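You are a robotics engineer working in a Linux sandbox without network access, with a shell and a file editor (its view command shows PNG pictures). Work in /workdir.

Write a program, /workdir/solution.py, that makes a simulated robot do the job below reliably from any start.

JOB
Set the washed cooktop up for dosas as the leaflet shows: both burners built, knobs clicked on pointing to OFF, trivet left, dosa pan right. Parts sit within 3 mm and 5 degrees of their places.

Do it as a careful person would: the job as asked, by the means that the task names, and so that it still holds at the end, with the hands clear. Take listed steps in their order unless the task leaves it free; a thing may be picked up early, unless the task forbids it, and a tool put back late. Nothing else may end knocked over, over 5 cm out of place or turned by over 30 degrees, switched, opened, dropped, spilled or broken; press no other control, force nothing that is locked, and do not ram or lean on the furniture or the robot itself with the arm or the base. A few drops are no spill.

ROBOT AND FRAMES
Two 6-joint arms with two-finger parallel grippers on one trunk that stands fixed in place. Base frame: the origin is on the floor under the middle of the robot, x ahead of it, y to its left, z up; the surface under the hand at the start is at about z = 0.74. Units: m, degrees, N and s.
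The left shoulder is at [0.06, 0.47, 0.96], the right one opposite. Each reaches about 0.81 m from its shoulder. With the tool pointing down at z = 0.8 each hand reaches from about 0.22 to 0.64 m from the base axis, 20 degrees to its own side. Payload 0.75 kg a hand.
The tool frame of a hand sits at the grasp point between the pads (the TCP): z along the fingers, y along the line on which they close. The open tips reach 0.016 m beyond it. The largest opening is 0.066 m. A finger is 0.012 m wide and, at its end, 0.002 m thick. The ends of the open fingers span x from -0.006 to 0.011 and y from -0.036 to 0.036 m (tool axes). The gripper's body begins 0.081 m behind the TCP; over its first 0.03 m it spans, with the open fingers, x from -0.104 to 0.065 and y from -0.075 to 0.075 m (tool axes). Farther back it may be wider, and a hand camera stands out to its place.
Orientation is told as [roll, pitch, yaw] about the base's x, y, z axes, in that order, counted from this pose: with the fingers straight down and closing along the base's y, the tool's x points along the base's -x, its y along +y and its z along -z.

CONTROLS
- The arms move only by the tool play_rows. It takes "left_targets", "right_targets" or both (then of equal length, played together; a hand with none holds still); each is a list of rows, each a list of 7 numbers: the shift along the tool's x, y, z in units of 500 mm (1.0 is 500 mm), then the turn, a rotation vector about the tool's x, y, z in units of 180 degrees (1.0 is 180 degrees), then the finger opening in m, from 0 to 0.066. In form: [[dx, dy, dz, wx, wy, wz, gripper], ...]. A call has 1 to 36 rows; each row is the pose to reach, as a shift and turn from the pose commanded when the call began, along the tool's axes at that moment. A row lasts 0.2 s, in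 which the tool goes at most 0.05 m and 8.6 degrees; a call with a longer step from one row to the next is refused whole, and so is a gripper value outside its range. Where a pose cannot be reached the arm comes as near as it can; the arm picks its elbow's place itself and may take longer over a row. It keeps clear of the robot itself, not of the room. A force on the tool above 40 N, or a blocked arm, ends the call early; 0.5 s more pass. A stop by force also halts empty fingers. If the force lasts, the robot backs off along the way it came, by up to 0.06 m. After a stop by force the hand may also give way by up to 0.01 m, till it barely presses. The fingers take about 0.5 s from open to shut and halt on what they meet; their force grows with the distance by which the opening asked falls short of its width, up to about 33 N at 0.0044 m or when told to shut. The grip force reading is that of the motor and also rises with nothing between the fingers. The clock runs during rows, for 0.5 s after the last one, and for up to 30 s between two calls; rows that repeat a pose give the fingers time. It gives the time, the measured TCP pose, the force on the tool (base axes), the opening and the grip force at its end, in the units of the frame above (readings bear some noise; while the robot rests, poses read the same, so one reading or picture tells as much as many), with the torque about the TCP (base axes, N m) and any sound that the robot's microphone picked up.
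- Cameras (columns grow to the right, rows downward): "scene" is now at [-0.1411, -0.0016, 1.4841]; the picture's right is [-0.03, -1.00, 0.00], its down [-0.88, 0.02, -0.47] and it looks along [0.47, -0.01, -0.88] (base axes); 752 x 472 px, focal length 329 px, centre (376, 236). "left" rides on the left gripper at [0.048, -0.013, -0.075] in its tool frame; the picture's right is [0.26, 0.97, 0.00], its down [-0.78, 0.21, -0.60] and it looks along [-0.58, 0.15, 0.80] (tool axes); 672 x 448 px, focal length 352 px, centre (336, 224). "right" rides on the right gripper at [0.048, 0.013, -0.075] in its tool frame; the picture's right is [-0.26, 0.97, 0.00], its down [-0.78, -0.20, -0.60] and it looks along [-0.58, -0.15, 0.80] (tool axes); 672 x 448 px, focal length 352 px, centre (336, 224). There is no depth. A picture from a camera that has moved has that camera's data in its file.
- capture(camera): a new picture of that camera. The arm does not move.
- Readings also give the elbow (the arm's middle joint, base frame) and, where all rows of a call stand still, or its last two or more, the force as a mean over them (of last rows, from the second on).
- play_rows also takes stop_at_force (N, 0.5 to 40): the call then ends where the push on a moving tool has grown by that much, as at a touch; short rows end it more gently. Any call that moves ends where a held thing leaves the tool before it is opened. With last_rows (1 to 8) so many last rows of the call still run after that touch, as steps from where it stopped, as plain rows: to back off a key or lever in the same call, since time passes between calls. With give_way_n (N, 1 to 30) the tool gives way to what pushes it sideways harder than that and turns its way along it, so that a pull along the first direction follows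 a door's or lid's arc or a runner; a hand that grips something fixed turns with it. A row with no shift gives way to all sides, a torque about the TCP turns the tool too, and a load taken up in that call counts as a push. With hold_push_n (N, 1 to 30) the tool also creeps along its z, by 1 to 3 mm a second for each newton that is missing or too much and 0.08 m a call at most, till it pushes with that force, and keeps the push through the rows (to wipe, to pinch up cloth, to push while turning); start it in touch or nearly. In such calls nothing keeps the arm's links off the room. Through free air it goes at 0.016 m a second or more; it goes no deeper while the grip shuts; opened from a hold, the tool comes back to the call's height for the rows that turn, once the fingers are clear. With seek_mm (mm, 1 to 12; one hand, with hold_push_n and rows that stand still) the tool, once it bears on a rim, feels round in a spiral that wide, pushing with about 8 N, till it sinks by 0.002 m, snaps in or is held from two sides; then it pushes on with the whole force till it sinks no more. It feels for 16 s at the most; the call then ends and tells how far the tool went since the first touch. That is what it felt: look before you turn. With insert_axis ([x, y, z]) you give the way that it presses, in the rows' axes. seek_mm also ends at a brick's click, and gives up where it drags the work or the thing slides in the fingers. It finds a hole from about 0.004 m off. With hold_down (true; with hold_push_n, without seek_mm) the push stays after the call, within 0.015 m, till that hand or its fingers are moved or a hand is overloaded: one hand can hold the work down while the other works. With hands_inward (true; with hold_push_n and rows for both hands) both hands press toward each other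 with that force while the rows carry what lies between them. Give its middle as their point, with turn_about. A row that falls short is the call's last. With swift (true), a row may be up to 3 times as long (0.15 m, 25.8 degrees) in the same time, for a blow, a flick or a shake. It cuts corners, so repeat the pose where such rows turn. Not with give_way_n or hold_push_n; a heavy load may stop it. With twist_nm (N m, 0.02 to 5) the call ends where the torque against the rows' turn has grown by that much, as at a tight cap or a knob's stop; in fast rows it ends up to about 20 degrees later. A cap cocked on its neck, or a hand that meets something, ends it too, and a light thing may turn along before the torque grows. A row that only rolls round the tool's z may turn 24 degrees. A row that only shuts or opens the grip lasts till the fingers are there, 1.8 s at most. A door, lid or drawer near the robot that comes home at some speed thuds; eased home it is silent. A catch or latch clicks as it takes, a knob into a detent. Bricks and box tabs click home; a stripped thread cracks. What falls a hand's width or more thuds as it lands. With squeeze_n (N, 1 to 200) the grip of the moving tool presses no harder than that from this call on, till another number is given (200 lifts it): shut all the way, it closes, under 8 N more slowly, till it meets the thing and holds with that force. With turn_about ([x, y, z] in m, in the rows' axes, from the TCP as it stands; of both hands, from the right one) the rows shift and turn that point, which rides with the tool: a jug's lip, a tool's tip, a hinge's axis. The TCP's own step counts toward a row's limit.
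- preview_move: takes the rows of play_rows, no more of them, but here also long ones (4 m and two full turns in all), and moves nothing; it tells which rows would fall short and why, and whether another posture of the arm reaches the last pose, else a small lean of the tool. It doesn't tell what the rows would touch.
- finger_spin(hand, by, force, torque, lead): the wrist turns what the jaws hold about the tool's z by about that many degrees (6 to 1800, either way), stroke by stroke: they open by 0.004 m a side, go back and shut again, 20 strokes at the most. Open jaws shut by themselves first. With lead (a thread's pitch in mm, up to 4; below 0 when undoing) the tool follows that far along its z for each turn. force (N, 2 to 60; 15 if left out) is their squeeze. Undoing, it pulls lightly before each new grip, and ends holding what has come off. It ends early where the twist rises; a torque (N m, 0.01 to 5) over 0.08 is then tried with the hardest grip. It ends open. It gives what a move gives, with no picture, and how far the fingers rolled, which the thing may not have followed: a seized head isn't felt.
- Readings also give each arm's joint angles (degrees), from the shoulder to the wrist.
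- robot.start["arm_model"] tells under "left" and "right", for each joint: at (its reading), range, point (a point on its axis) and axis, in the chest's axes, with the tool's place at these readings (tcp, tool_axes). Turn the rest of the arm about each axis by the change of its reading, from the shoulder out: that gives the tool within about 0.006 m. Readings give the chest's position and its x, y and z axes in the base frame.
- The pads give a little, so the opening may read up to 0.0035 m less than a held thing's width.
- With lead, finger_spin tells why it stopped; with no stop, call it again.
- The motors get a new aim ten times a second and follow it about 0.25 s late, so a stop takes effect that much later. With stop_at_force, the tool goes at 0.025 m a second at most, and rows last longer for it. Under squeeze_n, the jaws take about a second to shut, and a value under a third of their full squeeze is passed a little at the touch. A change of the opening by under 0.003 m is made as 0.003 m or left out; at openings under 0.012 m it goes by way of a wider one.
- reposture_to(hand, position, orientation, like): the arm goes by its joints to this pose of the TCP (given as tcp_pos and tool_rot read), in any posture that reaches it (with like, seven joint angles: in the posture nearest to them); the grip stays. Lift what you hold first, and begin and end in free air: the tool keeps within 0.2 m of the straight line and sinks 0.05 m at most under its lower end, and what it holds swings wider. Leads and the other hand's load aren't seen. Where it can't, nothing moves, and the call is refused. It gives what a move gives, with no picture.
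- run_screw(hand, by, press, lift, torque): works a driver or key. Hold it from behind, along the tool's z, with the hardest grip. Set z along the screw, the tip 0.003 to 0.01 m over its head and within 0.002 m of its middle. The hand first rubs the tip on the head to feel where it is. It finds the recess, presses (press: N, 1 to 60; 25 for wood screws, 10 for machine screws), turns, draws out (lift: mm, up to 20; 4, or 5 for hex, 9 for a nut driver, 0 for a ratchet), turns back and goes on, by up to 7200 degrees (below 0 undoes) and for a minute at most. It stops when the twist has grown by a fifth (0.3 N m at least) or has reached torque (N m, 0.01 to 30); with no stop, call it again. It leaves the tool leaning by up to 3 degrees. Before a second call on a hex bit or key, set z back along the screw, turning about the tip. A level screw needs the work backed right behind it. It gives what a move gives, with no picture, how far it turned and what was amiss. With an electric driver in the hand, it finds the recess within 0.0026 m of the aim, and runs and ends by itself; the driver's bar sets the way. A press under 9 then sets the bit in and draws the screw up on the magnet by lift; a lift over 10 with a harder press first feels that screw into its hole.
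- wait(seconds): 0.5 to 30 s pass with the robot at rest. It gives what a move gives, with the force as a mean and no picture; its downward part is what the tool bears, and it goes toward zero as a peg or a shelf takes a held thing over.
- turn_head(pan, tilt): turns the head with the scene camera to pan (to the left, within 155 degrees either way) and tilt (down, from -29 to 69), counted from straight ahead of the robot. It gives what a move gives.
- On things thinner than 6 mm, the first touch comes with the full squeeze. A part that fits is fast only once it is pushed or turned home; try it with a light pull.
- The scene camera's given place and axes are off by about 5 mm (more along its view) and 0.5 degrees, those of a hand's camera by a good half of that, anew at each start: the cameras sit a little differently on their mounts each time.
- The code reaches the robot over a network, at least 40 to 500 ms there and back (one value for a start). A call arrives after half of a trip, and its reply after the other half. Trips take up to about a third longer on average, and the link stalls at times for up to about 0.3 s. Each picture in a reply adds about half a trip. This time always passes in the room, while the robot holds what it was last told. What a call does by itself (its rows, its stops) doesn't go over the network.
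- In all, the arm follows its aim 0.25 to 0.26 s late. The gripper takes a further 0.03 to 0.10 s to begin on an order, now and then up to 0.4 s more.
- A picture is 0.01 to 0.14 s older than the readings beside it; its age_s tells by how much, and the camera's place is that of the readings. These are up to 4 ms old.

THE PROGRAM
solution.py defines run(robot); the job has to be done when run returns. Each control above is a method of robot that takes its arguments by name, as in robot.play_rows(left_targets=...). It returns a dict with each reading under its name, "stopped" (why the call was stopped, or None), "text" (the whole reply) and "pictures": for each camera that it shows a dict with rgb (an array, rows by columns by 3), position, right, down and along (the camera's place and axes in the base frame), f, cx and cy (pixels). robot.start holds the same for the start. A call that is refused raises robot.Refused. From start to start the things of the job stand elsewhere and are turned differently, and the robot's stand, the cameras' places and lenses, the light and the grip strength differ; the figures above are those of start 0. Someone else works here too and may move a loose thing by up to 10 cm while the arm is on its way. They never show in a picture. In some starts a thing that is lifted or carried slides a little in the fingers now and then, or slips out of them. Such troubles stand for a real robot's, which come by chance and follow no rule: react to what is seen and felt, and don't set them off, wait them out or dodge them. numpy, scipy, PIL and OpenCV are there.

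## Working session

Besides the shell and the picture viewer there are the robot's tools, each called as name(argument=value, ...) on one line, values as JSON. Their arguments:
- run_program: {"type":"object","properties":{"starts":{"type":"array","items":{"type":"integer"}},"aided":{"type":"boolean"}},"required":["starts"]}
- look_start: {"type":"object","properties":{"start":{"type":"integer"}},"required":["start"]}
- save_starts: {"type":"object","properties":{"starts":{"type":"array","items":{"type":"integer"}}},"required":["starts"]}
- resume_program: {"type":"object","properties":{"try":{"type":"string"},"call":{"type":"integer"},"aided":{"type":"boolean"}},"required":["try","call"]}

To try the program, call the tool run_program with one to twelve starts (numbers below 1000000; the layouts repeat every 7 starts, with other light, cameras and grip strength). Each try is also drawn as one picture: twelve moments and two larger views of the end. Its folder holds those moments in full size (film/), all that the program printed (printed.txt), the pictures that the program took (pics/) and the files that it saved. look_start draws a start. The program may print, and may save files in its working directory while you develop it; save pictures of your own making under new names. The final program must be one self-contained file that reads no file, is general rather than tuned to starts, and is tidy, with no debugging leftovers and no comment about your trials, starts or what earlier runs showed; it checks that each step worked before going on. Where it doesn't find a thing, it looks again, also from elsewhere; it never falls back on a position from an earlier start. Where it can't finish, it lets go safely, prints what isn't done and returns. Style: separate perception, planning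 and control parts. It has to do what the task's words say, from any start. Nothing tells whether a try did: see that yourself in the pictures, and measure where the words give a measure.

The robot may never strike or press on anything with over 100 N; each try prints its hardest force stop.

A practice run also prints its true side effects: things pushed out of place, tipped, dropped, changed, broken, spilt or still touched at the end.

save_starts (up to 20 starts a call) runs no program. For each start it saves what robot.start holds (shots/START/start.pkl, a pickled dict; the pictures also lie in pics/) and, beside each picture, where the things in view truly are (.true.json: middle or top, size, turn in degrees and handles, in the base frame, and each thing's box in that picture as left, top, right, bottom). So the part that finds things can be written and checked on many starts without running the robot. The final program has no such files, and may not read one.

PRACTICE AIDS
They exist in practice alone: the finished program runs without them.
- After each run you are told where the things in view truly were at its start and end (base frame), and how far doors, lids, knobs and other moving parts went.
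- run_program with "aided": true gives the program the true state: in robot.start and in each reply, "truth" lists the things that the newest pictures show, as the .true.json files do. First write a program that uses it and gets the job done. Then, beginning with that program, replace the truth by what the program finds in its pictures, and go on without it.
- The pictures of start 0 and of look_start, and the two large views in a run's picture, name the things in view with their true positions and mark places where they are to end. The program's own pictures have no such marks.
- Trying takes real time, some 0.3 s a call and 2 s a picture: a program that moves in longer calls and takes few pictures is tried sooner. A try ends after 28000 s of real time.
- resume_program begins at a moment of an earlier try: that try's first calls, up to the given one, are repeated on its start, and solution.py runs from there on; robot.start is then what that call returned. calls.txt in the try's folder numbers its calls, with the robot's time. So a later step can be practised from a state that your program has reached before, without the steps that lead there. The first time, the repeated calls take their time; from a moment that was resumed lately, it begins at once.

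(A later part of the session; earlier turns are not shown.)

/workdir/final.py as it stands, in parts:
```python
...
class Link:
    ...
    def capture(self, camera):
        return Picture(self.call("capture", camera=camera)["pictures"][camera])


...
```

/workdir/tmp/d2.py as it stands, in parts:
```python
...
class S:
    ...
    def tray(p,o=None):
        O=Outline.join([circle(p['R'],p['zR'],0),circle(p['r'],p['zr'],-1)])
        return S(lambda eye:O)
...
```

```bash
cd /workdir; cat > tmp/traystat.py <<'E'
import glob,re,sys,numpy as np
nums=lambda s:[float(x) for x in re.findall(r'-?\d+\.?\d*(?:e-?\d+)?',s)]
R=[]
for d in sorted(glob.glob('runs/*')):
    if int(d[5:8])<int(sys.argv[1]) or d[5:8] in('074','075','076'): continue
    try: L=open(d+'/log.txt').read().split('\n')
    except: continue
    cur=None
    for l in L:
        t=l.split('] ',1)[-1]
        if '=====' in l:
            cur=None
            if 'drip tray' in l and 'adjust' not in l:
                cur=dict(run=d[5:],side=t.split()[1][0],tilt=nums(t.split('tilt')[1])[:2],bad='',hand=[]); R.append(cur)
        elif cur is not None:
            if t.startswith('rock from'): cur['from']=nums(t)
            elif t.startswith('rocked'): cur['rocked']=nums(t)
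            elif t.startswith('gap') and 'in hand' not in t: cur['gap']=nums(t)
            elif t.startswith('gap'): cur['hand'].append(nums(t)[:7])
            elif t.startswith('INHAND lifted'): cur['true']=nums(t)[:3]
            elif t.startswith('SETBACK') and not cur['bad']: cur['bad']=t[8:60]
R=[r for r in R if 'gap' in r]
print(len(R)); g=np.array([r['gap'][0] for r in R]); print(np.histogram(g,np.arange(40,45,.25)))
for r in sorted(R,key=lambda r:r['gap'][0]):
    if r['bad'] or r['gap'][0]<42.3: print(r['run'],r['side'],r['tilt'],'from',r['from'][:3],r['from'][6],'rocked',r['rocked'][:3],r['rocked'][6],'gap',r['gap'],[h[0] for h in r['hand']],r['hand'][0][1:] if r['hand'] else '',r.get('true'),r['bad'][:40])
import pickle; pickle.dump(R,open('tmp/tray.pkl','wb'))
E
python3 tmp/traystat.py 63
```

```text
261
(array([ 0,  0, 11, 14, 18, 24, 22, 19, 52, 19, 34, 32, 16,  0,  0,  0,  0,
        0,  0]), array([40.  , 40.25, 40.5 , 40.75, 41.  , 41.25, 41.5 , 41.75, 42.  ,
       42.25, 42.5 , 42.75, 43.  , 43.25, 43.5 , 43.75, 44.  , 44.25,
       44.5 , 44.75]))
063_start18 r [0.0, 36.1] from [0.4, 4.01, -0.18] 39.9 rocked [0.34, 3.5, -1.61] 40.6 gap [40.5, 26.4] [40.5, 40.5] [-1.58, 0.39, 2.07, -0.22, 0.32, 1.1] [3.96, 62.87, -16.55] 
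089_start70 l [0.0, 36.1] from [-0.57, -0.97, 0.43] 40.0 rocked [-0.73, -1.57, 0.18] 40.8 gap [40.5, 32.3] [40.5, 40.5] [-2.06, -0.55, 2.23, 0.26, -0.06, -1.48] [5.19, -63.48, -17.31] 
089_start69 r [0.0, 22.8] from [0.53, 0.44, -0.41] 40.0 rocked [0.62, 0.64, -1.34] 40.9 gap [40.6, 30.1] [40.6, 40.6] [0.3, 0.46, 3.0, 0.13, -0.04, -0.3] [1.93, 62.95, -15.94] 
093_start97 r [0.0, 22.8] from [1.63, -1.65, 0.26] 40.0 rocked [1.96, -1.28, 0.54] 40.9 gap [40.6, 32.0] [40.6, 40.6] [1.13, 0.51, 2.63, -0.03, -0.45, -0.88] [1.17, 63.05, -16.52] 
095_start118 r [0.0, 22.8] from [0.31, 0.1, 0.14] 39.9 rocked [0.3, 0.72, -0.22] 40.9 gap [40.6, 31.6] [40.6, 40.6] [0.78, 0.5, 2.64, -0.01, -0.51, -0.62] [1.78, 63.25, -16.05] 
064_start22 r [10.0, 22.8] from [-0.53, 0.29, -0.42] 40.5 rocked [-0.44, 0.87, -1.41] 40.9 gap [40.7, 32.7] [40.7, 40.7] [-3.42, -0.1, 2.07, 0.73, -9.61, 2.88] [7.93, 62.57, -14.62] 
066_start20 r [0.0, 25.3] from [0.46, -2.44, 0.9] 39.8 rocked [0.37, -1.82, 1.6] 40.9 gap [40.7, 32.3] [40.7, 40.7] [-0.32, 0.11, 2.4, -0.02, -0.31, 0.18] [2.47, 62.73, -17.13] 
073_start48 r [0.0, 25.3] from [-0.92, -0.51, -0.47] 40.0 rocked [-0.91, -0.29, -0.74] 41.1 gap [40.7, 32.7] [41.1, 40.7] [-2.22, -0.18, 2.64, 0.14, -0.35, 1.57] [3.83, 63.07, -15.54] 
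088_start76 r [0.0, 25.3] from [0.52, 4.57, -0.09] 39.7 rocked [1.07, 4.99, -2.65] 40.9 gap [40.7, 32.5] [40.7, 40.7] [0.78, 0.32, 2.38, 0.51, -1.15, -0.57] [0.76, 62.79, -15.95] 
089_start83 r [0.0, 22.8] from [-0.77, 3.86, -0.41] 40.0 rocked [-0.24, 4.08, -2.45] 41.0 gap [40.7, 32.6] [40.7, 40.7] [-1.15, -0.03, 2.37, -0.02, -0.14, 0.78] [2.97, 62.63, -16.08] 
096_start125 r [0.0, 22.8] from [1.01, 3.94, 0.38] 40.0 rocked [0.9, 3.75, -1.89] 40.7 gap [40.7, 24.8] [40.7, 40.7] [1.03, 0.49, 2.49, 0.09, -0.42, -0.8] [1.81, 63.16, -16.5] 
064_start27 r [0.0, 25.3] from [1.52, -5.23, -0.0] 39.8 rocked [1.86, -4.63, 2.35] 40.8 gap [40.8, 32.4] [40.8, 40.8] [1.62, 0.38, 2.25, -0.14, -0.29, -1.23] [1.48, 62.3, -16.86] 
066_start35 l [0.0, 36.1] from [0.02, 6.4, 0.25] 39.9 rocked [0.47, 5.2, 2.96] 40.8 gap [40.8, 25.4] [40.8, 40.8] [3.37, -0.22, 1.52, 0.11, -0.52, 2.47] [-0.32, -63.01, -16.65] 
072_start41 r [0.0, 22.8] from [-0.44, 1.58, 0.02] 39.9 rocked [-0.13, 1.59, -0.87] 41.1 gap [40.8, 29.4] [40.8, 40.8] [-0.83, 0.12, 2.69, 0.07, -0.41, 0.55] [3.62, 62.71, -16.2] 
073_start55 r [0.0, 22.8] from [0.08, -0.13, 0.09] 39.8 rocked [0.54, 0.2, -0.15] 40.8 gap [40.8, 32.6] [40.8, 40.8] [-0.13, 0.22, 2.52, 0.02, -0.49, 0.05] [2.23, 62.76, -16.46] 
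096_start123 r [0.0, 36.1] from [-0.37, -2.94, 0.5] 39.8 rocked [-1.38, -3.16, 1.54] 41.0 gap [40.8, 30.4] [40.8, 40.8] [-2.36, 0.4, 1.32, -0.36, -0.12, 1.68] [5.09, 63.41, -16.62] 
098_start209 r [0.0, 22.8] from [0.3, 2.24, -0.07] 39.8 rocked [0.49, 2.47, -1.81] 41.0 gap [40.8, 27.1] [41.0, 40.8] [-0.21, 0.12, 2.21, 0.08, -0.57, 0.12] [2.42, 62.46, -15.84] 
064_start26 r [0.0, 25.3] from [-0.15, 2.85, -0.47] 40.3 rocked [0.12, 3.16, -2.5] 41.2 gap [40.9, 32.4] [40.9, 40.3] [-3.63, 0.37, 2.54, -0.09, -0.04, 2.58] [6.4, 63.48, -15.83] 
077_start59 r [0.0, 25.3] from [0.73, -3.46, -0.67] 40.7 rocked [-0.08, -2.74, 0.4] 41.2 gap [40.9, 32.0] [41.2, 40.9] [-4.51, -0.15, 3.44, 0.28, 0.33, 3.17] [6.74, 63.6, -15.81] 
077_start62 r [0.0, 22.8] from [-0.91, 4.11, -0.33] 40.0 rocked [-0.46, 4.61, -2.53] 41.1 gap [40.9, 31.9] [40.9, 40.8] [-1.23, -0.04, 2.64, 0.43, -0.35, 0.85] [4.17, 62.88, -15.49] 
088_start69 r [0.0, 22.8] from [0.17, 0.52, -0.71] 40.0 rocked [0.71, 0.22, -0.81] 40.9 gap [40.9, 30.3] [40.9, 40.9] [-0.89, 0.11, 2.51, -0.25, 0.39, 0.55] [2.96, 63.33, -15.63] 
089_start80 r [0.0, 25.3] from [0.61, 4.26, 0.02] 40.7 rocked [1.23, 5.13, -2.55] 41.2 gap [40.9, 32.4] [40.9, 40.9] [-4.11, -0.01, 3.65, 0.67, -0.56, 2.93] [5.55, 63.09, -17.23] 
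093_start104 r [0.0, 22.8] from [-0.95, 1.66, 0.49] 40.0 rocked [-1.39, 1.31, -0.55] 41.2 gap [40.9, 32.4] [40.9, 40.9] [-1.73, -0.05, 2.54, -0.04, 0.11, 1.18] [4.29, 63.63, -16.92] 
095_start117 r [0.0, 25.3] from [0.04, 3.56, -0.0] 40.5 rocked [-0.03, 3.77, -2.28] 41.0 gap [40.9, 31.9] [40.9, 40.9] [-3.1, 0.46, 2.81, 0.12, -0.03, 2.21] [6.25, 63.24, -16.1] 
096_start124 r [0.0, 25.3] from [-0.03, 1.23, -1.18] 40.5 rocked [-0.01, 1.43, -2.07] 41.2 gap [40.9, 31.4] [41.0, 41.0] [-3.81, 0.32, 2.07, -0.33, -0.14, 2.71] [5.71, 63.23, -15.82] 
063_start19 r [0.0, 25.3] from [0.7, -0.15, -0.43] 40.3 rocked [0.38, 0.31, -0.47] 41.0 gap [41.0, 26.2] [41.0, 41.0] [-2.72, 0.28, 2.01, -0.4, -0.22, 1.93] [5.29, 63.36, -16.03] 
073_start52 r [0.0, 25.3] from [1.18, -0.63, -1.18] 40.7 rocked [1.16, 0.35, -1.93] 41.4 gap [41.0, 32.4] [41.0, 41.0] [-4.44, -0.26, 3.11, 0.48, 0.07, 3.15] [6.38, 63.02, -15.69] 
078_start0 r [0.0, 25.3] from [-2.07, 0.41, -0.88] 42.1 rocked [-2.1, 0.59, -1.39] 41.3 gap [41.0, 32.1] [41.0, 41.0] [2.25, -1.78, -1.23, -2.39, -0.95, -1.99] [-4.24, 64.4, -15.97] 
078_start3 r [0.0, 25.3] from [0.97, 0.0, -0.42] 40.8 rocked [0.84, 1.13, -1.19] 41.3 gap [41.0, 25.8] [41.3, 41.0] [-3.66, -0.06, 2.96, 0.31, -0.12, 2.59] [5.89, 63.55, -16.45] 
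088_start70 l [5.0, 36.1] from [1.8, 0.57, 1.74] 40.0 rocked [2.91, 1.79, 0.68] 41.0 gap [41.0, 31.8] [39.8, 39.8] [-3.47, -0.82, 0.02, 0.85, -2.26, -2.66] [-0.47, 64.94, -12.01] 
088_start75 r [0.0, 25.3] from [0.6, 0.01, -0.09] 40.4 rocked [0.56, -0.0, -0.4] 41.2 gap [41.0, 31.4] [41.0, 41.0] [-2.1, 0.2, 1.28, -0.88, -0.23, 1.48] [5.84, 63.28, -16.39] 
089_start70 r [0.0, 25.3] from [-1.27, 3.92, -1.13] 41.3 rocked [-1.1, 3.63, -2.95] 41.3 gap [41.0, 31.9] [41.0, 40.8] [2.31, -1.64, -0.63, -2.62, -0.88, -1.97] [-4.59, 64.95, -16.01] 
093_start105 l [5.0, 36.1] from [-0.76, 3.41, -0.27] 40.6 rocked [-0.71, 2.94, 1.22] 41.3 gap [41.0, 29.3] [41.1, 41.0] [-1.79, -0.57, 1.48, 1.18, -5.06, -1.57] [4.85, -64.05, -16.12] 
095_start115 r [0.0, 25.3] from [1.79, -2.44, -0.5] 40.7 rocked [1.99, -2.28, -0.07] 41.0 gap [41.0, 32.0] [41.0, 40.3] [-3.26, 0.07, 3.11, 0.05, 0.15, 2.27] [5.71, 63.47, -16.52] 
096_start127 r [0.0, 22.8] from [0.42, -2.76, -0.5] 39.8 rocked [0.32, -3.07, -2.27] 41.3 gap [41.0, 32.5] [41.0, 41.0] [0.31, -0.81, 0.84, 2.94, 2.27, 0.72] [1.18, -62.66, -16.04] 
077_start57 r [0.0, 22.8] from [1.53, -4.28, -0.76] 40.0 rocked [2.83, -5.14, -3.55] 41.3 gap [41.1, 32.4] [41.1, 41.1] [0.83, -1.37, 2.7, 1.06, 1.95, 1.2] [1.52, -63.06, -15.71] 
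077_start68 r [0.0, 25.3] from [1.27, 0.63, -0.0] 40.3 rocked [1.27, 0.8, -0.81] 41.1 gap [41.1, 30.0] [41.1, 41.1] [-2.14, 0.26, 2.04, -0.14, -0.14, 1.52] [4.76, 64.02, -15.93] 
089_start82 r [0.0, 25.3] from [-0.44, 1.0, 0.11] 40.5 rocked [-0.56, 1.23, -0.93] 41.3 gap [41.1, 26.6] [41.1, 41.1] [-3.22, 0.42, 2.25, -0.28, 0.27, 2.28] [6.0, 63.2, -16.32] 
095_start112 r [0.0, 25.3] from [-0.78, -0.77, -0.63] 42.2 rocked [-0.81, -0.85, -0.93] 41.5 gap [41.1, 29.8] [41.1, 41.1] [2.38, -1.62, -1.02, -2.03, -0.88, -2.0] [-4.48, 64.52, -15.43] 
064_start25 r [0.0, 36.1] from [-1.2, 4.94, -0.38] 39.8 rocked [-1.35, 4.0, -2.41] 41.4 gap [41.2, 32.0] [41.2, 41.2] [-2.82, 0.36, 0.9, 0.39, -0.15, 2.01] [3.85, 62.34, -15.08] 
066_start31 r [0.0, 25.3] from [0.67, -0.65, -0.14] 40.9 rocked [0.75, -0.06, -0.33] 41.4 gap [41.2, 30.2] [41.2] [-4.56, -0.12, 3.1, 0.18, 0.17, 3.22] [6.74, 63.27, -16.55] in put stopped in row 9 (right hand): th
077_start63 r [0.0, 25.3] from [-1.16, 3.02, -0.78] 41.8 rocked [-0.94, 2.9, -2.26] 41.5 gap [41.2, 32.2] [41.2, 40.9] [4.52, -3.47, -1.4, -0.88, 1.17, -4.16] [-5.11, 64.05, -15.75] 
096_start122 l [10.0, 32.2] from [-1.15, -1.77, -0.21] 40.7 rocked [-1.09, -1.87, -1.46] 41.6 gap [41.2, 31.4] []  None the grip doesn't hold
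063_start14 l [5.0, 36.1] from [1.25, 0.84, 1.59] 40.3 rocked [0.82, 0.79, 0.94] 41.6 gap [41.3, 27.5] [41.6, 41.3] [-1.15, -0.28, 1.09, 0.24, -3.45, -1.03] [0.11, 63.43, -15.95] 
066_start21 l [5.0, 36.1] from [-1.34, 1.95, 1.13] 40.1 rocked [-1.29, 2.08, -0.01] 41.4 gap [41.3, 32.4] [41.1, 41.1] [1.46, 0.17, 0.52, 1.01, -0.75, 0.98] [4.36, 63.16, -15.08] 
072_start38 l [5.0, 32.2] from [-0.53, 0.34, 0.18] 41.1 rocked [-0.56, 0.05, 0.06] 41.5 gap [41.3, 27.8] [41.3, 41.3] [3.72, -3.58, 1.25, 2.91, 3.84, 3.91] [-2.69, -62.82, -15.29] 
072_start40 r [0.0, 25.3] from [-1.97, 3.45, -0.29] 40.6 rocked [-1.76, 3.96, -2.27] 41.6 gap [41.3, 32.0] [41.3, 41.3] [-4.19, 0.38, 2.07, 0.25, 0.04, 3.0] [5.93, 62.78, -15.62] 
089_start73 r [0.0, 25.3] from [-0.05, -0.49, -0.11] 40.9 rocked [0.33, 0.47, -0.27] 41.4 gap [41.3, 30.7] [41.4, 41.4] [-4.72, -0.32, 2.53, 0.25, -0.12, 3.37] [6.62, 63.2, -15.83] 
089_start85 r [0.0, 22.8] from [1.39, 1.49, 1.22] 39.9 rocked [1.19, 0.49, 1.21] 41.4 gap [41.3, 24.1] [41.3, 40.3] [0.57, -1.06, 2.66, 0.79, 1.66, 0.9] [2.73, -61.91, -17.47] 
090_start89 r [0.0, 25.3] from [0.17, -3.73, 1.35] 40.0 rocked [0.14, -3.31, -0.74] 41.5 gap [41.3, 32.0] [41.3, 41.3] [-0.85, 0.07, 1.39, 2.05, 2.33, -0.32] [2.82, -63.8, -16.99] 
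093_start105 r [0.0, 25.3] from [-1.5, 0.05, -0.87] 42.1 rocked [-1.26, 0.38, -1.21] 41.4 gap [41.3, 29.7] [41.3, 41.3] [2.26, -2.05, -2.66, -1.28, 1.41, -2.21] [-3.79, 64.14, -15.76] 
093_start108 r [0.0, 25.3] from [-0.14, 0.67, -0.36] 41.0 rocked [0.07, 1.12, -1.25] 41.5 gap [41.3, 31.8] [41.3, 41.3] [-4.32, -0.27, 2.37, 0.25, 0.11, 3.08] [5.92, 63.56, -16.31] 
094_start101 r [0.0, 25.3] from [0.09, -0.95, 0.35] 40.9 rocked [-0.07, -0.71, 0.25] 41.5 gap [41.3, 31.9] [41.4, 40.7] [-3.82, 0.04, 2.64, 0.07, 0.49, 2.68] [5.88, 64.84, -17.61] 
095_start110 r [0.0, 25.3] from [-0.26, 2.1, 0.12] 40.3 rocked [0.45, 2.32, -1.43] 41.3 gap [41.3, 32.0] [41.3, 41.3] [-3.66, 0.29, 2.31, 0.02, -0.24, 2.61] [6.71, 63.36, -16.65] 
096_start119 l [5.0, 36.1] from [1.91, 1.55, 1.05] 40.0 rocked [1.59, 1.11, 0.4] 41.6 gap [41.3, 32.2] [41.1, 41.1] [-1.94, -0.3, -0.23, 0.92, -1.03, -1.48] [0.41, 64.26, -14.49] 
064_start21 l [5.0, 36.1] from [-0.18, 1.6, 0.32] 40.1 rocked [0.1, 1.7, -1.34] 41.6 gap [41.4, 32.6] [41.3, 41.3] [0.54, 0.22, -0.09, 0.42, 0.6, 0.41] [2.48, 66.24, -14.54] 
066_start21 r [0.0, 25.3] from [-0.77, 5.1, 0.04] 41.8 rocked [-0.9, 4.48, -2.4] 41.6 gap [41.4, 32.4] [41.0, 40.5] [5.68, -3.08, 0.78, 0.58, 2.9, -4.79] [-4.86, 63.72, -15.55] 
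072_start43 r [0.0, 22.8] from [-1.52, 0.24, -0.54] 40.3 rocked [-1.98, 0.58, -1.0] 41.8 gap [41.4, 29.3] [41.4, 41.4] [1.16, 0.77, 2.77, -0.25, 1.77, -1.09] [0.65, 62.78, -16.3] 
073_start56 r [0.0, 25.3] from [-1.3, 3.79, -0.6] 42.0 rocked [-0.84, 3.89, -2.43] 41.6 gap [41.4, 29.6] [41.4, 41.4] [2.28, -1.52, -1.26, -1.94, -0.55, -1.91] [-4.5, 64.14, -15.56] 
088_start73 r [0.0, 25.3] from [-0.5, -0.2, -0.01] 40.9 rocked [-0.64, 0.57, -0.51] 41.7 gap [41.4, 30.4] [41.4, 41.4] [-3.69, -0.03, 2.46, 0.3, 0.58, 2.59] [5.48, 63.18, -16.75] 
088_start80 r [0.0, 25.3] from [-0.06, -0.99, -0.74] 40.9 rocked [-0.06, -0.69, -0.85] 41.6 gap [41.4, 31.8] [41.4, 41.4] [-3.78, -0.08, 2.41, 0.26, 0.04, 2.69] [5.41, 63.41, -15.19] 
089_start80 r [0.0, 25.3] from [-0.8, -0.27, -0.69] 40.9 rocked [-0.25, 0.57, -1.18] 41.6 gap [41.4, 32.0] []  None the grip doesn't hold
090_start80 r [0.0, 25.3] from [-0.24, 0.54, -0.75] 40.9 rocked [-0.29, 1.22, -1.65] 41.6 gap [41.4, 32.1] [41.4, 41.4] [-3.42, 0.15, 2.94, 0.41, 0.48, 2.39] [5.51, 63.53, -16.24] 
093_start101 r [0.0, 25.3] from [-0.33, -0.68, -0.19] 41.0 rocked [-0.61, -0.41, -0.14] 41.6 gap [41.4, 32.2] [41.4, 41.3] [-3.65, 0.14, 2.74, 0.23, 0.43, 2.56] [5.52, 64.86, -17.37] 
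095_start111 l [5.0, 32.2] from [-1.65, -3.34, -0.05] 40.5 rocked [-1.49, -2.96, -1.83] 41.6 gap [41.4, 32.2] [40.9, 40.5] [0.69, -0.53, -1.16, 7.7, 5.34, 1.09] [1.02, -64.36, -8.19] 
096_start121 r [0.0, 36.1] from [0.61, 1.16, 1.4] 40.1 rocked [-0.34, 2.17, 1.58] 41.6 gap [41.4, 28.2] [41.6, 41.6] [-0.34, -0.35, 2.25, -0.12, 0.0, -0.09] [3.63, -63.63, -16.99] 
096_start122 r [0.0, 25.3] from [0.04, 0.19, -0.0] 41.0 rocked [0.21, 0.81, -0.63] 41.6 gap [41.4, 31.5] [41.6, 41.2] [-3.88, -0.04, 2.78, 0.56, 0.12, 2.75] [6.11, 63.71, -16.52] 
064_start24 l [5.0, 32.2] from [0.86, -0.93, 1.53] 40.3 rocked [1.17, -0.77, 0.83] 41.8 gap [41.5, 32.3] [41.5, 41.0] [-2.2, -1.52, 0.2, 2.97, -4.84, -2.18] [1.21, 64.26, -16.66] 
064_start24 r [0.0, 25.3] from [-0.89, 0.22, -0.49] 41.0 rocked [-0.85, 0.8, -1.33] 41.8 gap [41.5, 33.0] [41.5, 41.3] [-3.24, 0.18, 2.71, 0.27, 0.72, 2.25] [5.23, 63.17, -16.15] 
072_start38 r [0.0, 25.3] from [-0.22, -0.17, 0.23] 41.0 rocked [-0.27, 0.21, -0.28] 41.7 gap [41.5, 27.6] [41.5, 41.5] [-3.93, -0.01, 2.68, 0.43, -0.05, 2.79] [6.14, 63.82, -16.91] 
077_start63 l [5.0, 36.1] from [0.88, -4.75, -0.82] 40.3 rocked [0.81, -3.64, -3.11] 41.8 gap [41.5, 32.1] [41.5, 41.5] [0.12, -0.1, 1.49, 4.73, 2.86, 0.42] [2.37, -62.92, -14.34] 
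088_start70 r [0.0, 25.3] from [-0.91, 2.64, -1.05] 40.8 rocked [-0.67, 1.99, -2.38] 41.5 gap [41.5, 32.0] [41.5, 41.0] [2.25, -1.94, -1.81, -2.88, -1.18, -2.03] [-4.06, 64.31, -15.38] 
090_start87 r [0.0, 25.3] from [-0.65, -0.92, -0.23] 40.9 rocked [-1.12, -0.17, -0.55] 41.5 gap [41.5, 31.1] [41.2, 41.2] [-3.53, 0.09, 3.1, 0.41, 0.21, 2.48] [6.38, 63.96, -15.86] 
093_start98 r [0.0, 25.3] from [-0.67, 0.13, -0.79] 40.8 rocked [-1.04, -0.43, -1.23] 41.8 gap [41.5, 32.7] [41.5, 41.5] [2.38, -1.44, -0.17, -1.81, -0.66, -1.95] [-2.73, 65.42, -15.66] 
094_start100 l [0.0, 36.1] from [0.41, -0.65, -0.13] 40.4 rocked [0.09, -1.02, -0.17] 41.7 gap [41.5, 32.3] [41.3, 41.3] [3.8, 0.41, -0.0, -0.03, 3.79, 2.94] [7.42, 63.92, -14.02] 
095_start113 r [0.0, 22.8] from [-0.75, -1.19, 0.04] 40.6 rocked [-0.99, -1.3, -0.11] 41.8 gap [41.5, 30.4] [41.8, 41.3] [1.49, 0.74, 2.53, -0.49, 2.29, -1.34] [1.8, 64.26, -16.71] 
064_start20 l [5.0, 32.2] from [-0.29, 2.93, 0.77] 41.1 rocked [-0.05, 2.92, 1.24] 41.8 gap [41.6, 32.4] [41.4, 41.1] [2.35, -6.18, -0.08, 4.65, 0.67, 5.0] [-4.71, -64.28, -14.58] 
077_start66 r [0.0, 25.3] from [-1.22, -0.71, -0.23] 41.0 rocked [-1.36, -0.55, -0.26] 41.8 gap [41.6, 31.9] [41.6, 41.6] [-3.47, 0.13, 2.64, 0.29, 0.51, 2.43] [5.14, 63.53, -16.77] 
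090_start91 r [0.0, 25.3] from [-0.49, 3.53, -0.45] 41.6 rocked [-0.42, 3.41, -1.91] 41.6 gap [41.6, 32.6] [41.6, 41.6] [2.33, -1.54, -0.6, -1.83, -0.86, -1.94] [-4.1, 63.86, -15.67] 
096_start119 r [0.0, 25.3] from [-1.53, 4.07, -0.99] 41.9 rocked [-1.18, 4.41, -2.82] 41.6 gap [41.6, 32.3] [41.3, 41.3] [4.92, -2.67, 0.39, 1.26, 2.46, -4.15] [-5.08, 64.28, -14.57] 
096_start126 l [5.0, 36.1] from [1.62, -6.16, -0.21] 40.0 rocked [2.02, -4.08, -2.78] 41.6 gap [41.6, 27.6] [41.6, 41.6] [-4.43, 7.09, -0.96, 1.21, 2.03, -5.95] [1.97, -64.21, -14.32] 
096_start129 r [0.0, 25.3] from [-0.36, 0.96, -0.4] 40.9 rocked [-0.5, 1.66, -1.55] 41.6 gap [41.6, 31.1] [41.6, 41.6] [-3.85, -0.05, 2.39, 0.44, 0.22, 2.73] [5.69, 63.1, -15.42] 
096_start131 r [0.0, 25.3] from [-0.26, -5.13, 0.06] 40.3 rocked [-0.19, -5.86, -2.83] 41.8 gap [41.6, 29.0] [41.6, 41.6] [-0.91, 0.43, 0.84, 2.61, 1.43, -0.52] [2.83, -63.21, -17.2] 
064_start21 r [0.0, 25.3] from [-0.29, 3.29, -0.53] 41.8 rocked [-0.2, 2.59, -2.24] 42.0 gap [41.7, 32.1] [41.4, 41.4] [5.39, -3.31, 0.01, 0.61, 1.86, -4.66] [-5.31, 63.67, -15.32] 
066_start35 r [0.0, 25.3] from [0.36, 3.59, -0.33] 42.0 rocked [0.46, 3.07, -2.26] 42.0 gap [41.7, 25.3] [41.7, 41.1] [2.87, -2.17, -1.31, -1.03, 1.19, -2.63] [-3.5, 64.56, -16.51] 
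066_start36 r [0.0, 22.8] from [-1.07, -1.25, -0.05] 40.7 rocked [-1.51, -0.88, -0.37] 41.9 gap [41.7, 27.9] [41.7, 41.7] [0.92, 0.9, 2.95, -0.11, 1.82, -0.93] [0.69, 63.62, -16.96] 
077_start62 l [5.0, 32.2] from [0.22, 4.34, -0.14] 40.7 rocked [1.3, 3.43, 1.38] 41.9 gap [41.7, 32.9] [41.7, 41.7] [1.41, -5.32, 1.2, 4.68, 1.1, 4.15] [-4.16, -63.49, -16.66] 
078_start0 l [5.0, 36.1] from [-0.97, -4.01, -1.31] 40.6 rocked [-0.75, -3.1, -3.25] 42.1 gap [41.7, 32.1] [41.7, 41.7] [0.33, -0.31, -0.68, 7.09, 3.07, 0.72] [2.52, -63.66, -14.41] 
089_start73 l [5.0, 32.2] from [-1.55, 0.52, 0.48] 41.7 rocked [-1.66, 0.2, 0.02] 41.9 gap [41.7, 30.6] [41.7, 22.5] [1.62, -5.63, 1.51, 4.41, 1.52, 4.42] [-3.42, -63.68, -16.55] in put the grip doesn't hold 23.4
063_start15 r [0.0, 22.8] from [0.27, 1.06, -0.04] 40.8 rocked [-0.3, 1.37, -1.65] 42.2 gap [41.8, 29.0] [41.8, 41.8] [0.73, 0.8, 2.75, -0.13, 1.58, -0.77] [2.11, 62.75, -15.81] 
063_start17 l [5.0, 32.2] from [0.35, 3.02, 0.07] 40.5 rocked [0.39, 2.7, 0.67] 42.2 gap [41.8, 31.9] [41.8, 41.8] [0.48, -0.64, 0.5, 5.74, 2.73, 0.92] [2.82, -63.09, -15.15] 
064_start27 l [5.0, 28.5] from [-1.55, 0.5, 0.58] 40.8 rocked [-1.74, 0.55, 0.14] 42.0 gap [41.8, 32.3] [41.8, 41.8] [1.77, -5.64, 0.97, 4.89, 1.65, 4.49] [-2.55, -64.29, -15.39] 
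073_start45 l [5.0, 32.2] from [0.49, -1.56, 0.31] 40.3 rocked [-0.02, -0.77, -1.04] 42.0 gap [41.8, 32.3] [41.8, 20.0] [0.52, -0.54, 0.18, 5.61, 2.54, 0.87] [2.08, -62.56, -14.66] in put the grip doesn't hold 24.4
073_start49 l [5.0, 36.1] from [0.03, -5.83, -0.77] 40.3 rocked [0.4, -4.29, -3.75] 41.8 gap [41.8, 32.4] [41.8, 41.8] [0.21, -0.38, 0.32, 4.89, 5.34, 0.61] [2.13, -64.37, -13.93] 
073_start52 l [5.0, 32.2] from [2.03, 1.85, 0.23] 40.0 rocked [2.69, 1.75, 0.43] 41.8 gap [41.8, 32.3] [41.8, 41.8] [0.32, -0.33, 0.43, 5.68, 2.63, 0.67] [2.21, -63.48, -14.65] 
077_start64 r [0.0, 22.8] from [-0.18, -0.27, -0.42] 40.7 rocked [-0.75, 0.63, -1.29] 41.9 gap [41.8, 26.7] [41.8, 41.8] [0.74, 0.75, 2.86, -0.06, 1.48, -0.76] [1.19, 63.42, -15.82] 
093_start106 r [0.0, 22.8] from [0.28, 0.6, 0.08] 40.7 rocked [-0.21, 0.99, -1.07] 42.2 gap [41.8, 32.8] [41.8, 41.8] [0.85, 0.75, 2.73, -0.08, 1.52, -0.84] [2.26, 63.8, -15.91] 
093_start108 l [5.0, 32.2] from [0.65, -5.0, -0.65] 40.5 rocked [0.6, -3.42, -3.17] 42.2 gap [41.8, 32.2] [41.8, 41.8] [0.15, -0.32, 1.35, 5.03, 2.92, 0.57] [2.48, -63.49, -13.54] 
093_start97 l [5.0, 28.5] from [-0.03, 2.31, 1.1] 40.6 rocked [0.83, 2.14, 2.11] 41.8 gap [41.8, 32.2] [41.5, 41.5] [1.64, -5.43, 0.34, 4.57, 0.28, 4.28] [-2.91, -63.82, -16.16] 
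093_start99 r [0.0, 22.8] from [-0.3, -0.11, 0.57] 40.7 rocked [-0.91, 0.74, -0.29] 41.9 gap [41.8, 32.4] [41.8, 41.8] [0.61, 0.78, 2.9, -0.16, 1.47, -0.69] [1.61, 62.7, -15.9] 
095_start112 l [5.0, 36.1] from [-1.2, -4.56, -0.64] 40.5 rocked [-1.46, -3.14, -2.91] 42.2 gap [41.8, 29.7] [41.8, 41.8] [0.23, -0.42, 1.5, 4.94, 3.12, 0.67] [2.02, -63.74, -14.35] 
096_start126 r [0.0, 25.3] from [-0.03, 2.18, -0.43] 41.8 rocked [0.55, 2.32, -1.32] 41.8 gap [41.8, 27.6] [41.6, 41.6] [1.99, -1.1, -0.7, -2.02, 0.38, -1.62] [-2.9, 64.78, -15.63] 
066_start31 l [5.0, 32.2] from [-0.18, 3.12, 0.29] 40.3 rocked [-0.28, 3.11, 0.85] 42.1 gap [41.9, 30.6] [41.9, 41.8] [0.5, -0.74, 0.6, 5.76, 2.89, 0.99] [2.08, -63.03, -15.23] 
072_start40 l [5.0, 32.2] from [-0.15, 0.56, 0.5] 40.8 rocked [-0.11, 0.77, 0.23] 42.1 gap [41.9, 32.3] [41.9, 41.9] [-0.86, 1.72, -0.91, 2.18, 1.36, -1.31] [-3.86, -63.98, -16.38] 
072_start42 r [0.0, 25.3] from [0.32, 3.78, -0.87] 41.8 rocked [0.75, 3.22, -3.0] 42.1 gap [41.9, 25.3] [41.9, 41.9] [1.71, -0.94, -0.93, -1.47, 0.06, -1.36] [-3.41, 64.72, -15.79] 
072_start43 l [5.0, 32.2] from [0.22, -3.96, 0.09] 40.5 rocked [-0.05, -3.38, -2.43] 42.2 gap [41.9, 29.1] [42.1, 41.9] [0.41, -0.52, -0.05, 4.89, 5.02, 0.77] [1.69, -62.24, -14.01] 
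094_start101 l [5.0, 32.2] from [-0.02, -5.18, -0.86] 40.5 rocked [-0.39, -4.09, -3.54] 42.1 gap [41.9, 32.4] [41.9, 41.9] [0.3, -0.43, -0.33, 4.03, 4.67, 0.62] [2.61, -62.36, -13.14] 
095_start119 l [5.0, 36.1] from [0.17, -4.6, -1.03] 40.3 rocked [0.48, -3.22, -2.71] 42.1 gap [41.9, 32.4] [41.9, 41.9] [0.16, -0.05, 1.19, 5.3, 2.99, 0.44] [1.5, -63.99, -14.68] 
064_start22 l [5.0, 32.2] from [0.75, -3.44, -1.76] 40.5 rocked [0.29, -2.92, -3.43] 42.2 gap [42.0, 32.2] [42.0, 42.0] [0.39, -0.36, 0.66, 4.92, 2.67, 0.68] [1.31, -62.4, -13.3] 
072_start41 l [5.0, 32.2] from [0.45, 2.57, 0.94] 40.8 rocked [0.85, 2.93, 1.9] 42.3 gap [42.0, 29.4] [41.7, 41.7] [1.83, -5.55, 0.14, 4.4, 0.6, 4.41] [-3.1, -63.04, -15.36] 
077_start59 l [5.0, 32.2] from [-0.82, 1.32, -0.01] 40.5 rocked [-0.84, 1.4, 0.2] 42.2 gap [42.0, 32.1] [42.0, 42.0] [0.36, -0.74, 1.22, 4.92, 2.88, 0.89] [1.81, -62.73, -15.16] 
088_start78 r [0.0, 22.8] from [0.7, 0.9, -0.54] 40.9 rocked [0.28, 1.21, -2.08] 42.1 gap [42.0, 24.6] [42.0, 42.0] [0.94, 0.85, 2.74, -0.27, 1.9, -0.94] [2.09, 63.91, -16.38] 
089_start71 r [0.0, 22.8] from [0.59, 2.46, -0.29] 40.9 rocked [1.56, 2.57, -1.87] 42.0 gap [42.0, 32.6] [42.0, 42.0] [1.12, 0.62, 2.4, 0.01, 1.42, -1.0] [2.66, 63.92, -15.1] 
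089_start77 l [5.0, 36.1] from [-1.22, -3.81, 0.22] 40.6 rocked [-1.02, -2.49, -1.86] 42.0 gap [42.0, 28.8] [42.0, 42.0] [0.47, -0.68, -1.01, 7.2, 2.2, 0.98] [2.24, -63.7, -15.35] 
089_start77 r [0.0, 25.3] from [0.25, -0.48, -0.83] 42.0 rocked [0.41, -0.36, -0.88] 42.3 gap [42.0, 28.1] [42.0, 41.6] [2.22, -1.73, -1.42, -1.63, -0.38, -1.97] [-4.47, 64.03, -14.48] 
089_start80 l [5.0, 32.2] from [0.23, 0.44, -0.03] 40.5 rocked [0.24, 1.39, -0.24] 42.2 gap [42.0, 32.2] [42.0, 42.0] [0.41, -0.52, 0.6, 5.67, 2.91, 0.82] [1.39, -63.45, -14.15] 
089_start84 l [5.0, 36.1] from [-0.82, -4.8, -0.4] 40.6 rocked [-1.04, -3.41, -2.7] 42.0 gap [42.0, 32.2] [42.0, 42.0] [0.3, -0.53, 1.35, 5.52, 3.25, 0.79] [2.15, -63.19, -14.32] 
089_start84 r [0.0, 25.3] from [-0.25, 4.4, -0.67] 41.8 rocked [-0.19, 4.09, -2.52] 42.0 gap [42.0, 33.0] [41.5, 41.5] [5.71, -3.46, -0.55, 0.64, 2.21, -4.91] [-5.73, 63.56, -14.94] 
090_start89 l [5.0, 32.2] from [-1.24, -2.88, -0.05] 41.0 rocked [-1.4, -1.3, -1.52] 42.3 gap [42.0, 32.0] [42.0, 42.0] [1.86, -5.63, 2.45, 5.92, 4.46, 4.55] [-3.65, -64.75, -14.57] 
090_start91 l [5.0, 36.1] from [-0.61, -4.22, 0.11] 40.4 rocked [-1.3, -3.18, -1.97] 42.0 gap [42.0, 31.6] [42.0, 42.0] [0.43, -0.57, -0.39, 4.23, 4.84, 0.76] [2.28, -63.99, -14.43] 
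090_start92 l [5.0, 32.2] from [-0.21, -2.62, 0.41] 40.5 rocked [-0.35, -1.89, -1.47] 42.3 gap [42.0, 32.5] [42.0, 42.0] [0.27, -0.5, 0.82, 4.11, 2.12, 0.66] [2.42, -63.82, -15.6] 
090_start92 r [0.0, 22.8] from [1.07, -3.28, -0.26] 41.1 rocked [0.4, -2.46, 0.4] 42.3 gap [42.0, 32.4] [42.0, 42.0] [0.36, 0.58, 2.31, -0.02, 0.98, -0.44] [1.87, 62.93, -16.83] 
090_start94 l [5.0, 32.2] from [-0.1, 0.27, 0.13] 40.5 rocked [-0.58, 0.85, -0.03] 42.2 gap [42.0, 27.8] [42.0, 42.0] [0.34, -0.29, 0.74, 5.32, 2.78, 0.64] [1.41, -63.43, -16.03] 
093_start98 l [5.0, 36.1] from [-1.94, -4.66, -0.42] 40.6 rocked [-2.1, -3.78, -2.88] 42.0 gap [42.0, 32.6] [42.0, 41.8] [0.32, -0.56, 0.2, 6.64, 3.61, 0.85] [1.19, -64.27, -14.55] 
095_start113 l [5.0, 32.2] from [-0.06, 0.87, 0.62] 40.6 rocked [-0.22, 1.15, 0.48] 42.5 gap [42.0, 30.2] [42.2, 42.0] [0.17, -0.53, 1.15, 5.17, 2.85, 0.71] [2.19, -63.36, -16.18] 
096_start124 l [5.0, 32.2] from [-0.29, 0.15, -0.06] 40.7 rocked [0.1, 0.67, -0.29] 42.2 gap [42.0, 31.2] [41.6, 41.6] [1.93, -5.81, 0.32, 4.68, 0.79, 4.63] [-4.63, -63.81, -15.09] 
096_start127 l [5.0, 32.2] from [0.66, -1.89, -0.31] 40.5 rocked [1.07, -0.47, -0.91] 42.2 gap [42.0, 32.6] [42.0, 41.9] [0.42, -0.68, 0.59, 5.45, 2.57, 0.9] [1.68, -64.7, -15.03] 
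066_start36 l [5.0, 32.2] from [0.06, -0.84, -0.15] 40.6 rocked [-0.19, -0.42, -1.22] 42.3 gap [42.1, 27.3] [42.1, 42.1] [0.33, -0.46, 0.73, 4.64, 2.44, 0.69] [2.64, -63.88, -15.78] 
072_start38 l [5.0, 32.2] from [-1.23, -5.23, -0.88] 40.7 rocked [-1.27, -4.23, -3.23] 42.3 gap [42.1, 27.9] [37.8] [-0.12, 0.75, -0.47, 5.2, 2.71, -0.2] [3.36, -65.5, 4.63] in put stopped in row 16 (left hand): th
072_start42 l [5.0, 36.1] from [-1.05, -5.99, -0.76] 40.5 rocked [-1.24, -4.23, -3.53] 42.2 gap [42.1, 26.4] [42.1, 41.9] [0.35, -0.52, 0.19, 5.64, 5.68, 0.79] [1.87, -63.51, -13.27] 
073_start47 l [5.0, 32.2] from [0.23, 0.9, 0.59] 41.0 rocked [0.38, 1.13, 0.3] 42.5 gap [42.1, 32.2] [42.1, 42.1] [1.64, -5.28, 0.59, 4.26, 1.77, 4.17] [-3.49, -64.04, -15.94] 
073_start49 r [0.0, 25.3] from [1.24, -1.72, -0.91] 41.8 rocked [1.17, -2.23, -0.81] 42.5 gap [42.1, 32.8] [42.1, 42.1] [2.16, -1.84, -1.74, -2.06, -0.47, -1.97] [-2.43, 64.84, -15.45] 
077_start66 l [5.0, 32.2] from [-1.36, -3.92, -1.7] 40.5 rocked [-1.36, -2.51, -3.77] 42.4 gap [42.1, 32.3] [42.1, 42.1] [0.33, -0.32, 0.87, 5.53, 3.08, 0.67] [2.24, -62.95, -11.87] 
088_start73 l [5.0, 32.2] from [-0.52, 3.19, 0.08] 40.7 rocked [-1.03, 3.16, 1.06] 42.4 gap [42.1, 30.7] [42.1, 42.1] [1.77, -5.39, 0.56, 4.44, 1.52, 4.3] [-3.21, -62.95, -15.25] 
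089_start82 l [5.0, 32.2] from [-0.17, 0.31, 0.34] 40.6 rocked [0.41, 0.93, 0.35] 42.2 gap [42.1, 27.1] [41.9, 41.8] [-0.93, 2.06, -0.96, 2.48, 1.4, -1.53] [-4.1, -64.55, -15.0] 
089_start83 l [5.0, 28.5] from [-0.4, -3.48, -0.42] 41.0 rocked [-0.5, -2.35, -2.61] 42.5 gap [42.1, 32.7] [42.1, 42.1] [0.25, -0.96, 1.73, 3.99, 2.71, 0.93] [0.8, -64.24, -13.91] 
090_start96 l [5.0, 32.2] from [0.54, 1.97, 0.19] 40.8 rocked [2.98, 1.46, 0.23] 42.4 gap [42.1, 28.4] [42.1, 42.1] [1.68, -5.17, -0.13, 4.39, 0.91, 4.1] [-3.17, -63.87, -14.33] 
093_start101 l [5.0, 32.2] from [-2.01, -4.4, -1.27] 40.7 rocked [-2.21, -3.23, -3.53] 42.3 gap [42.1, 32.7] [42.1, 42.1] [0.44, -0.48, -0.87, 7.6, 3.14, 0.89] [1.29, -63.12, -13.48] 
093_start99 l [5.0, 32.2] from [-0.69, -6.14, -0.01] 40.9 rocked [-1.3, -4.6, -3.06] 42.3 gap [42.1, 32.1] [42.1, 42.1] [0.22, -0.62, 1.29, 4.59, 2.6, 0.75] [1.63, -63.82, -14.77] 
095_start119 r [0.0, 25.3] from [0.31, 3.57, -0.57] 41.9 rocked [0.73, 3.07, -1.91] 42.1 gap [42.1, 31.9] [41.9, 41.9] [4.29, -2.24, 0.48, 0.15, 0.99, -3.51] [-3.42, 64.36, -15.28] 
063_start14 r [0.0, 25.3] from [0.34, -0.75, -0.76] 41.6 rocked [0.54, -0.61, -1.26] 42.2 gap [42.2, 27.8] [41.9, 41.9] [2.24, -1.61, -1.49, -1.07, 0.39, -1.97] [-4.71, 64.2, -14.64] 
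063_start15 l [5.0, 32.2] from [-2.52, -3.37, -0.76] 41.1 rocked [-2.65, -2.51, -2.69] 42.5 gap [42.2, 28.8] [42.2, 42.2] [0.39, -1.16, 1.68, 4.89, 3.13, 1.16] [0.86, -62.85, -13.6] 
063_start17 r [0.0, 25.3] from [0.92, -5.3, 0.46] 41.5 rocked [1.04, -5.57, -3.13] 42.2 gap [42.2, 32.3] [42.2, 42.2] [-0.71, -1.68, 3.37, -0.1, 0.4, 0.51] [2.09, -64.09, -16.69] 
064_start20 r [0.0, 22.8] from [0.37, 1.51, 1.15] 40.9 rocked [-0.05, 0.84, 0.99] 42.5 gap [42.2, 31.5] [42.2, 42.0] [-2.48, 0.93, 1.03, 1.52, 2.31, -1.73] [4.55, -62.89, -17.28] 
066_start20 l [5.0, 32.2] from [-0.17, 3.77, 0.36] 40.7 rocked [0.89, 4.15, 2.03] 42.5 gap [42.2, 32.5] [42.2, 42.2] [0.28, -0.49, 0.26, 4.71, 1.95, 0.67] [1.77, -62.65, -15.21] 
072_start39 r [0.0, 36.1] from [0.04, 3.78, 0.34] 41.3 rocked [-0.31, 4.39, 1.73] 42.6 gap [42.2, 26.6] [42.6, 42.6] [-1.56, -0.0, 1.45, 0.75, -0.05, -0.89] [3.91, -64.6, -17.08] 
077_start57 l [5.0, 32.2] from [-2.58, -2.89, -0.8] 41.3 rocked [-3.21, -2.08, -2.83] 42.6 gap [42.2, 31.9] [42.2, 42.2] [0.56, -1.22, 1.21, 4.01, 2.56, 1.21] [1.32, -63.86, -13.42] 
077_start64 l [5.0, 32.2] from [-0.8, -4.39, -0.85] 40.8 rocked [-1.45, -2.86, -3.23] 42.2 gap [42.2, 26.2] [42.2, 42.2] [0.25, -0.67, 1.2, 4.43, 2.45, 0.78] [2.59, -64.42, -13.59] 
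077_start68 l [5.0, 32.2] from [0.31, -3.73, 0.22] 40.7 rocked [0.55, -2.66, -1.69] 42.2 gap [42.2, 30.6] [42.2, 42.2] [0.43, -0.84, 0.03, 4.66, 5.07, 0.95] [1.73, -63.57, -14.77] 
088_start80 l [10.0, 32.2] from [1.11, -3.46, -0.94] 41.8 rocked [1.2, -3.79, -0.53] 42.4 gap [42.2, 32.5] [42.4, 42.0] [1.12, 0.14, -1.87, 3.43, -6.73, 0.47] [0.97, 64.91, -14.38] 
089_start85 l [5.0, 32.2] from [-0.6, -4.76, -1.92] 41.6 rocked [-0.82, -3.14, -4.61] 42.3 gap [42.2, 24.0] [42.2, 42.2] [1.14, -2.38, 1.81, 3.97, 3.05, 2.07] [2.04, -69.35, -16.27] 
093_start102 r [0.0, 36.1] from [-0.75, 2.19, 0.69] 41.3 rocked [-1.0, 2.46, 0.89] 42.6 gap [42.2, 28.6] [42.2, 42.2] [-1.95, 0.1, 2.13, 0.53, 0.13, -1.16] [4.4, -64.12, -17.63] 
093_start103 l [5.0, 32.2] from [-0.91, 0.69, 0.3] 40.7 rocked [-0.85, 0.55, 0.09] 42.2 gap [42.2, 32.1] [41.8, 41.8] [0.05, -0.77, -1.26, 2.84, 1.76, 0.62] [-4.49, -63.13, -14.02] 
093_start104 l [5.0, 28.5] from [0.49, -0.66, 1.34] 40.6 rocked [1.04, -0.15, 0.68] 42.2 gap [42.2, 32.7] [42.2, 42.2] [0.25, -0.42, 0.8, 4.54, 2.34, 0.63] [1.11, -69.64, -18.83] 
093_start106 l [5.0, 32.2] from [0.0, -5.53, -0.91] 40.7 rocked [-0.46, -3.88, -3.94] 42.2 gap [42.2, 31.7] [42.2, 42.2] [0.23, -0.42, 1.08, 4.06, 2.33, 0.6] [2.91, -63.85, -12.9] 
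095_start110 l [5.0, 32.2] from [0.2, 2.96, 1.33] 40.6 rocked [0.27, 3.22, 2.4] 42.2 gap [42.2, 32.5] [41.9, 41.9] [1.71, -5.36, 0.16, 4.4, 0.98, 4.25] [-3.56, -63.46, -16.11] 
095_start111 r [0.0, 22.8] from [0.25, 0.29, 0.86] 40.9 rocked [0.93, -0.4, 0.33] 42.4 gap [42.2, 32.0] [42.2, 42.0] [-1.63, 0.02, 0.45, 2.16, 1.39, -0.86] [3.93, -63.7, -16.59] 
095_start115 l [5.0, 32.2] from [-1.17, 1.71, 0.17] 40.7 rocked [-1.0, 1.98, 0.27] 42.6 gap [42.2, 32.0] [42.2, 41.8] [0.29, -0.59, 0.83, 5.23, 2.83, 0.79] [2.0, -62.95, -15.39] 
095_start120 l [5.0, 32.2] from [0.26, 0.69, 0.38] 40.5 rocked [0.19, 1.52, 0.17] 42.2 gap [42.2, 32.1] [42.2, 42.2] [0.23, -0.43, 0.89, 4.99, 2.67, 0.66] [1.98, -63.85, -15.3] 
095_start120 r [0.0, 22.8] from [1.16, -3.69, -0.41] 41.1 rocked [0.65, -2.52, 0.23] 42.2 gap [42.2, 32.2] [42.2, 42.2] [0.74, 0.66, 2.36, -0.16, 1.54, -0.75] [1.69, 62.71, -15.91] 
064_start23 r [0.0, 36.1] from [-0.97, 2.5, 0.95] 41.1 rocked [-1.54, 2.99, 1.38] 42.9 gap [42.7, 31.8] [42.9, 42.9, 42.7] [-1.12, -0.45, 1.41, -0.24, 0.64, -0.68] [3.99, -63.49, -16.02] in put the hand is blocked 42.9
066_start31 r [0.0, 25.3] from [-0.37, -0.68, -0.41] 41.2 rocked [-0.46, -1.36, -0.84] 43.2 gap [43.0, 30.4] [43.0] [-0.41, 0.31, 0.85, 0.34, 0.77, 0.3] [1.97, 62.95, -14.82] in put stopped in row 7 (right hand): th
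094_start100 l [0.0, 36.1] from [-0.19, 1.16, 0.07] 41.3 rocked [-0.66, 0.62, -0.97] 43.2 gap [43.0, 32.2] [43.2] [0.35, -0.73, -0.45, 1.07, -1.87, 0.23] [3.1, 64.48, -15.17] in put stopped in row 9 (left hand): the
```

```bash
cd /workdir; cat > solution.py <<'E'
def run(robot):
    r=robot.wait(seconds=0.5); print(r['left_tcp_pos'],r['left_tool_rot'],r['left_finger_gap'],r['left_contact_force'])
    for c in ('scene','left'):
        r=robot.capture(camera=c)
    print([(t['centre'],t['tilt'],t['yaw']) for t in r['truth'] if 'tray' in t['name']])
E
ls runs/097_start209/film
```

```text
00_0s.png
01_12s.png
02_43s.png
03_56s.png
04_80s.png
05_136s.png
06_166s.png
07_206s.png
08_246s.png
09_276s.png
10_331s.png
11_385s.png
```

resume_program(try="097_start209", call=98, aided=true)

```text
start 209: the program ran to its end; ended at 284 s after 3 calls; force stops 0; side effects: hob tray left is still touched; picture: runs/099_start209/film.png
truly, at the start (base frame, m): burner cup middle [0.317, 0.074, 0.776], turned -100.0 degrees; washed drip tray middle [0.285, 0.223, 0.747], turned -89.0 degrees; brass burner crown middle [0.335, -0.155, 0.748], turned -97.0 degrees; washed pan support middle [0.674, 0.35, 0.755], turned -76.0 degrees; burner cup middle [0.337, -0.024, 0.776], turned -91.0 degrees; washed drip tray middle [0.31, -0.475, 0.747], turned -91.0 degrees; brass burner crown middle [0.25, -0.068, 0.748], turned -85.0 degrees; washed pan support middle [0.378, 0.457, 0.755], turned -51.0 degrees; washed trivet middle [0.244, -0.286, 0.745], turned -89.0 degrees; washed dosa pan middle [0.652, -0.515, 0.753], turned 23.0 degrees; cooktop knob middle [0.232, 0.055, 0.756], turned -71.0 degrees; cooktop knob middle [0.241, -0.171, 0.756],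 turned -179.0 degrees
truly, at the end (base frame, m): burner cup middle [0.585, 0.085, 0.8], turned -141.0 degrees; washed drip tray middle [0.641, 0.18, 0.906], turned 16.0 degrees; brass burner crown middle [0.335, -0.155, 0.748], turned -97.0 degrees; washed pan support middle [0.674, 0.35, 0.755], turned -76.0 degrees; burner cup middle [0.585, -0.185, 0.8], turned -41.0 degrees; washed drip tray middle [0.31, -0.475, 0.747], turned -91.0 degrees; brass burner crown middle [0.25, -0.068, 0.748], turned -85.0 degrees; washed pan support middle [0.378, 0.457, 0.755], turned -51.0 degrees; washed trivet middle [0.244, -0.286, 0.745], turned -89.0 degrees; washed dosa pan middle [0.652, -0.515, 0.753], turned 23.0 degrees; cooktop knob middle [0.232, 0.055, 0.756], turned -71.0 degrees; cooktop knob middle [0.241, -0.171, 0.756], turned -179.0 degrees; leaflet middle [0.849, -0.05, 0.993], turned -90.0 degrees
[0.6289, 0.1456, 0.9293] [22.9, -23.5, -44.7] 0.0199 [-1.8, 4.7, 3.6]
[([0.641, 0.18, 0.906], 132, 16.0), ([0.31, -0.475, 0.747], 0, -91.0)]
```

```bash
cd /workdir; ls runs/099_start209/pics; python3 - <<'E'
import cv2,numpy as np,glob
a=cv2.imread(sorted(glob.glob('runs/099_start209/pics/*scene.png'))[-1]); a=cv2.resize(a[60:260,180:460],None,fx=4,fy=4,interpolation=cv2.INTER_CUBIC); cv2.imwrite('tmp/a.png',a)
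E
```

```text
122_left.json
122_left.png
124_scene.json
124_scene.png
125_left.json
125_left.png
```

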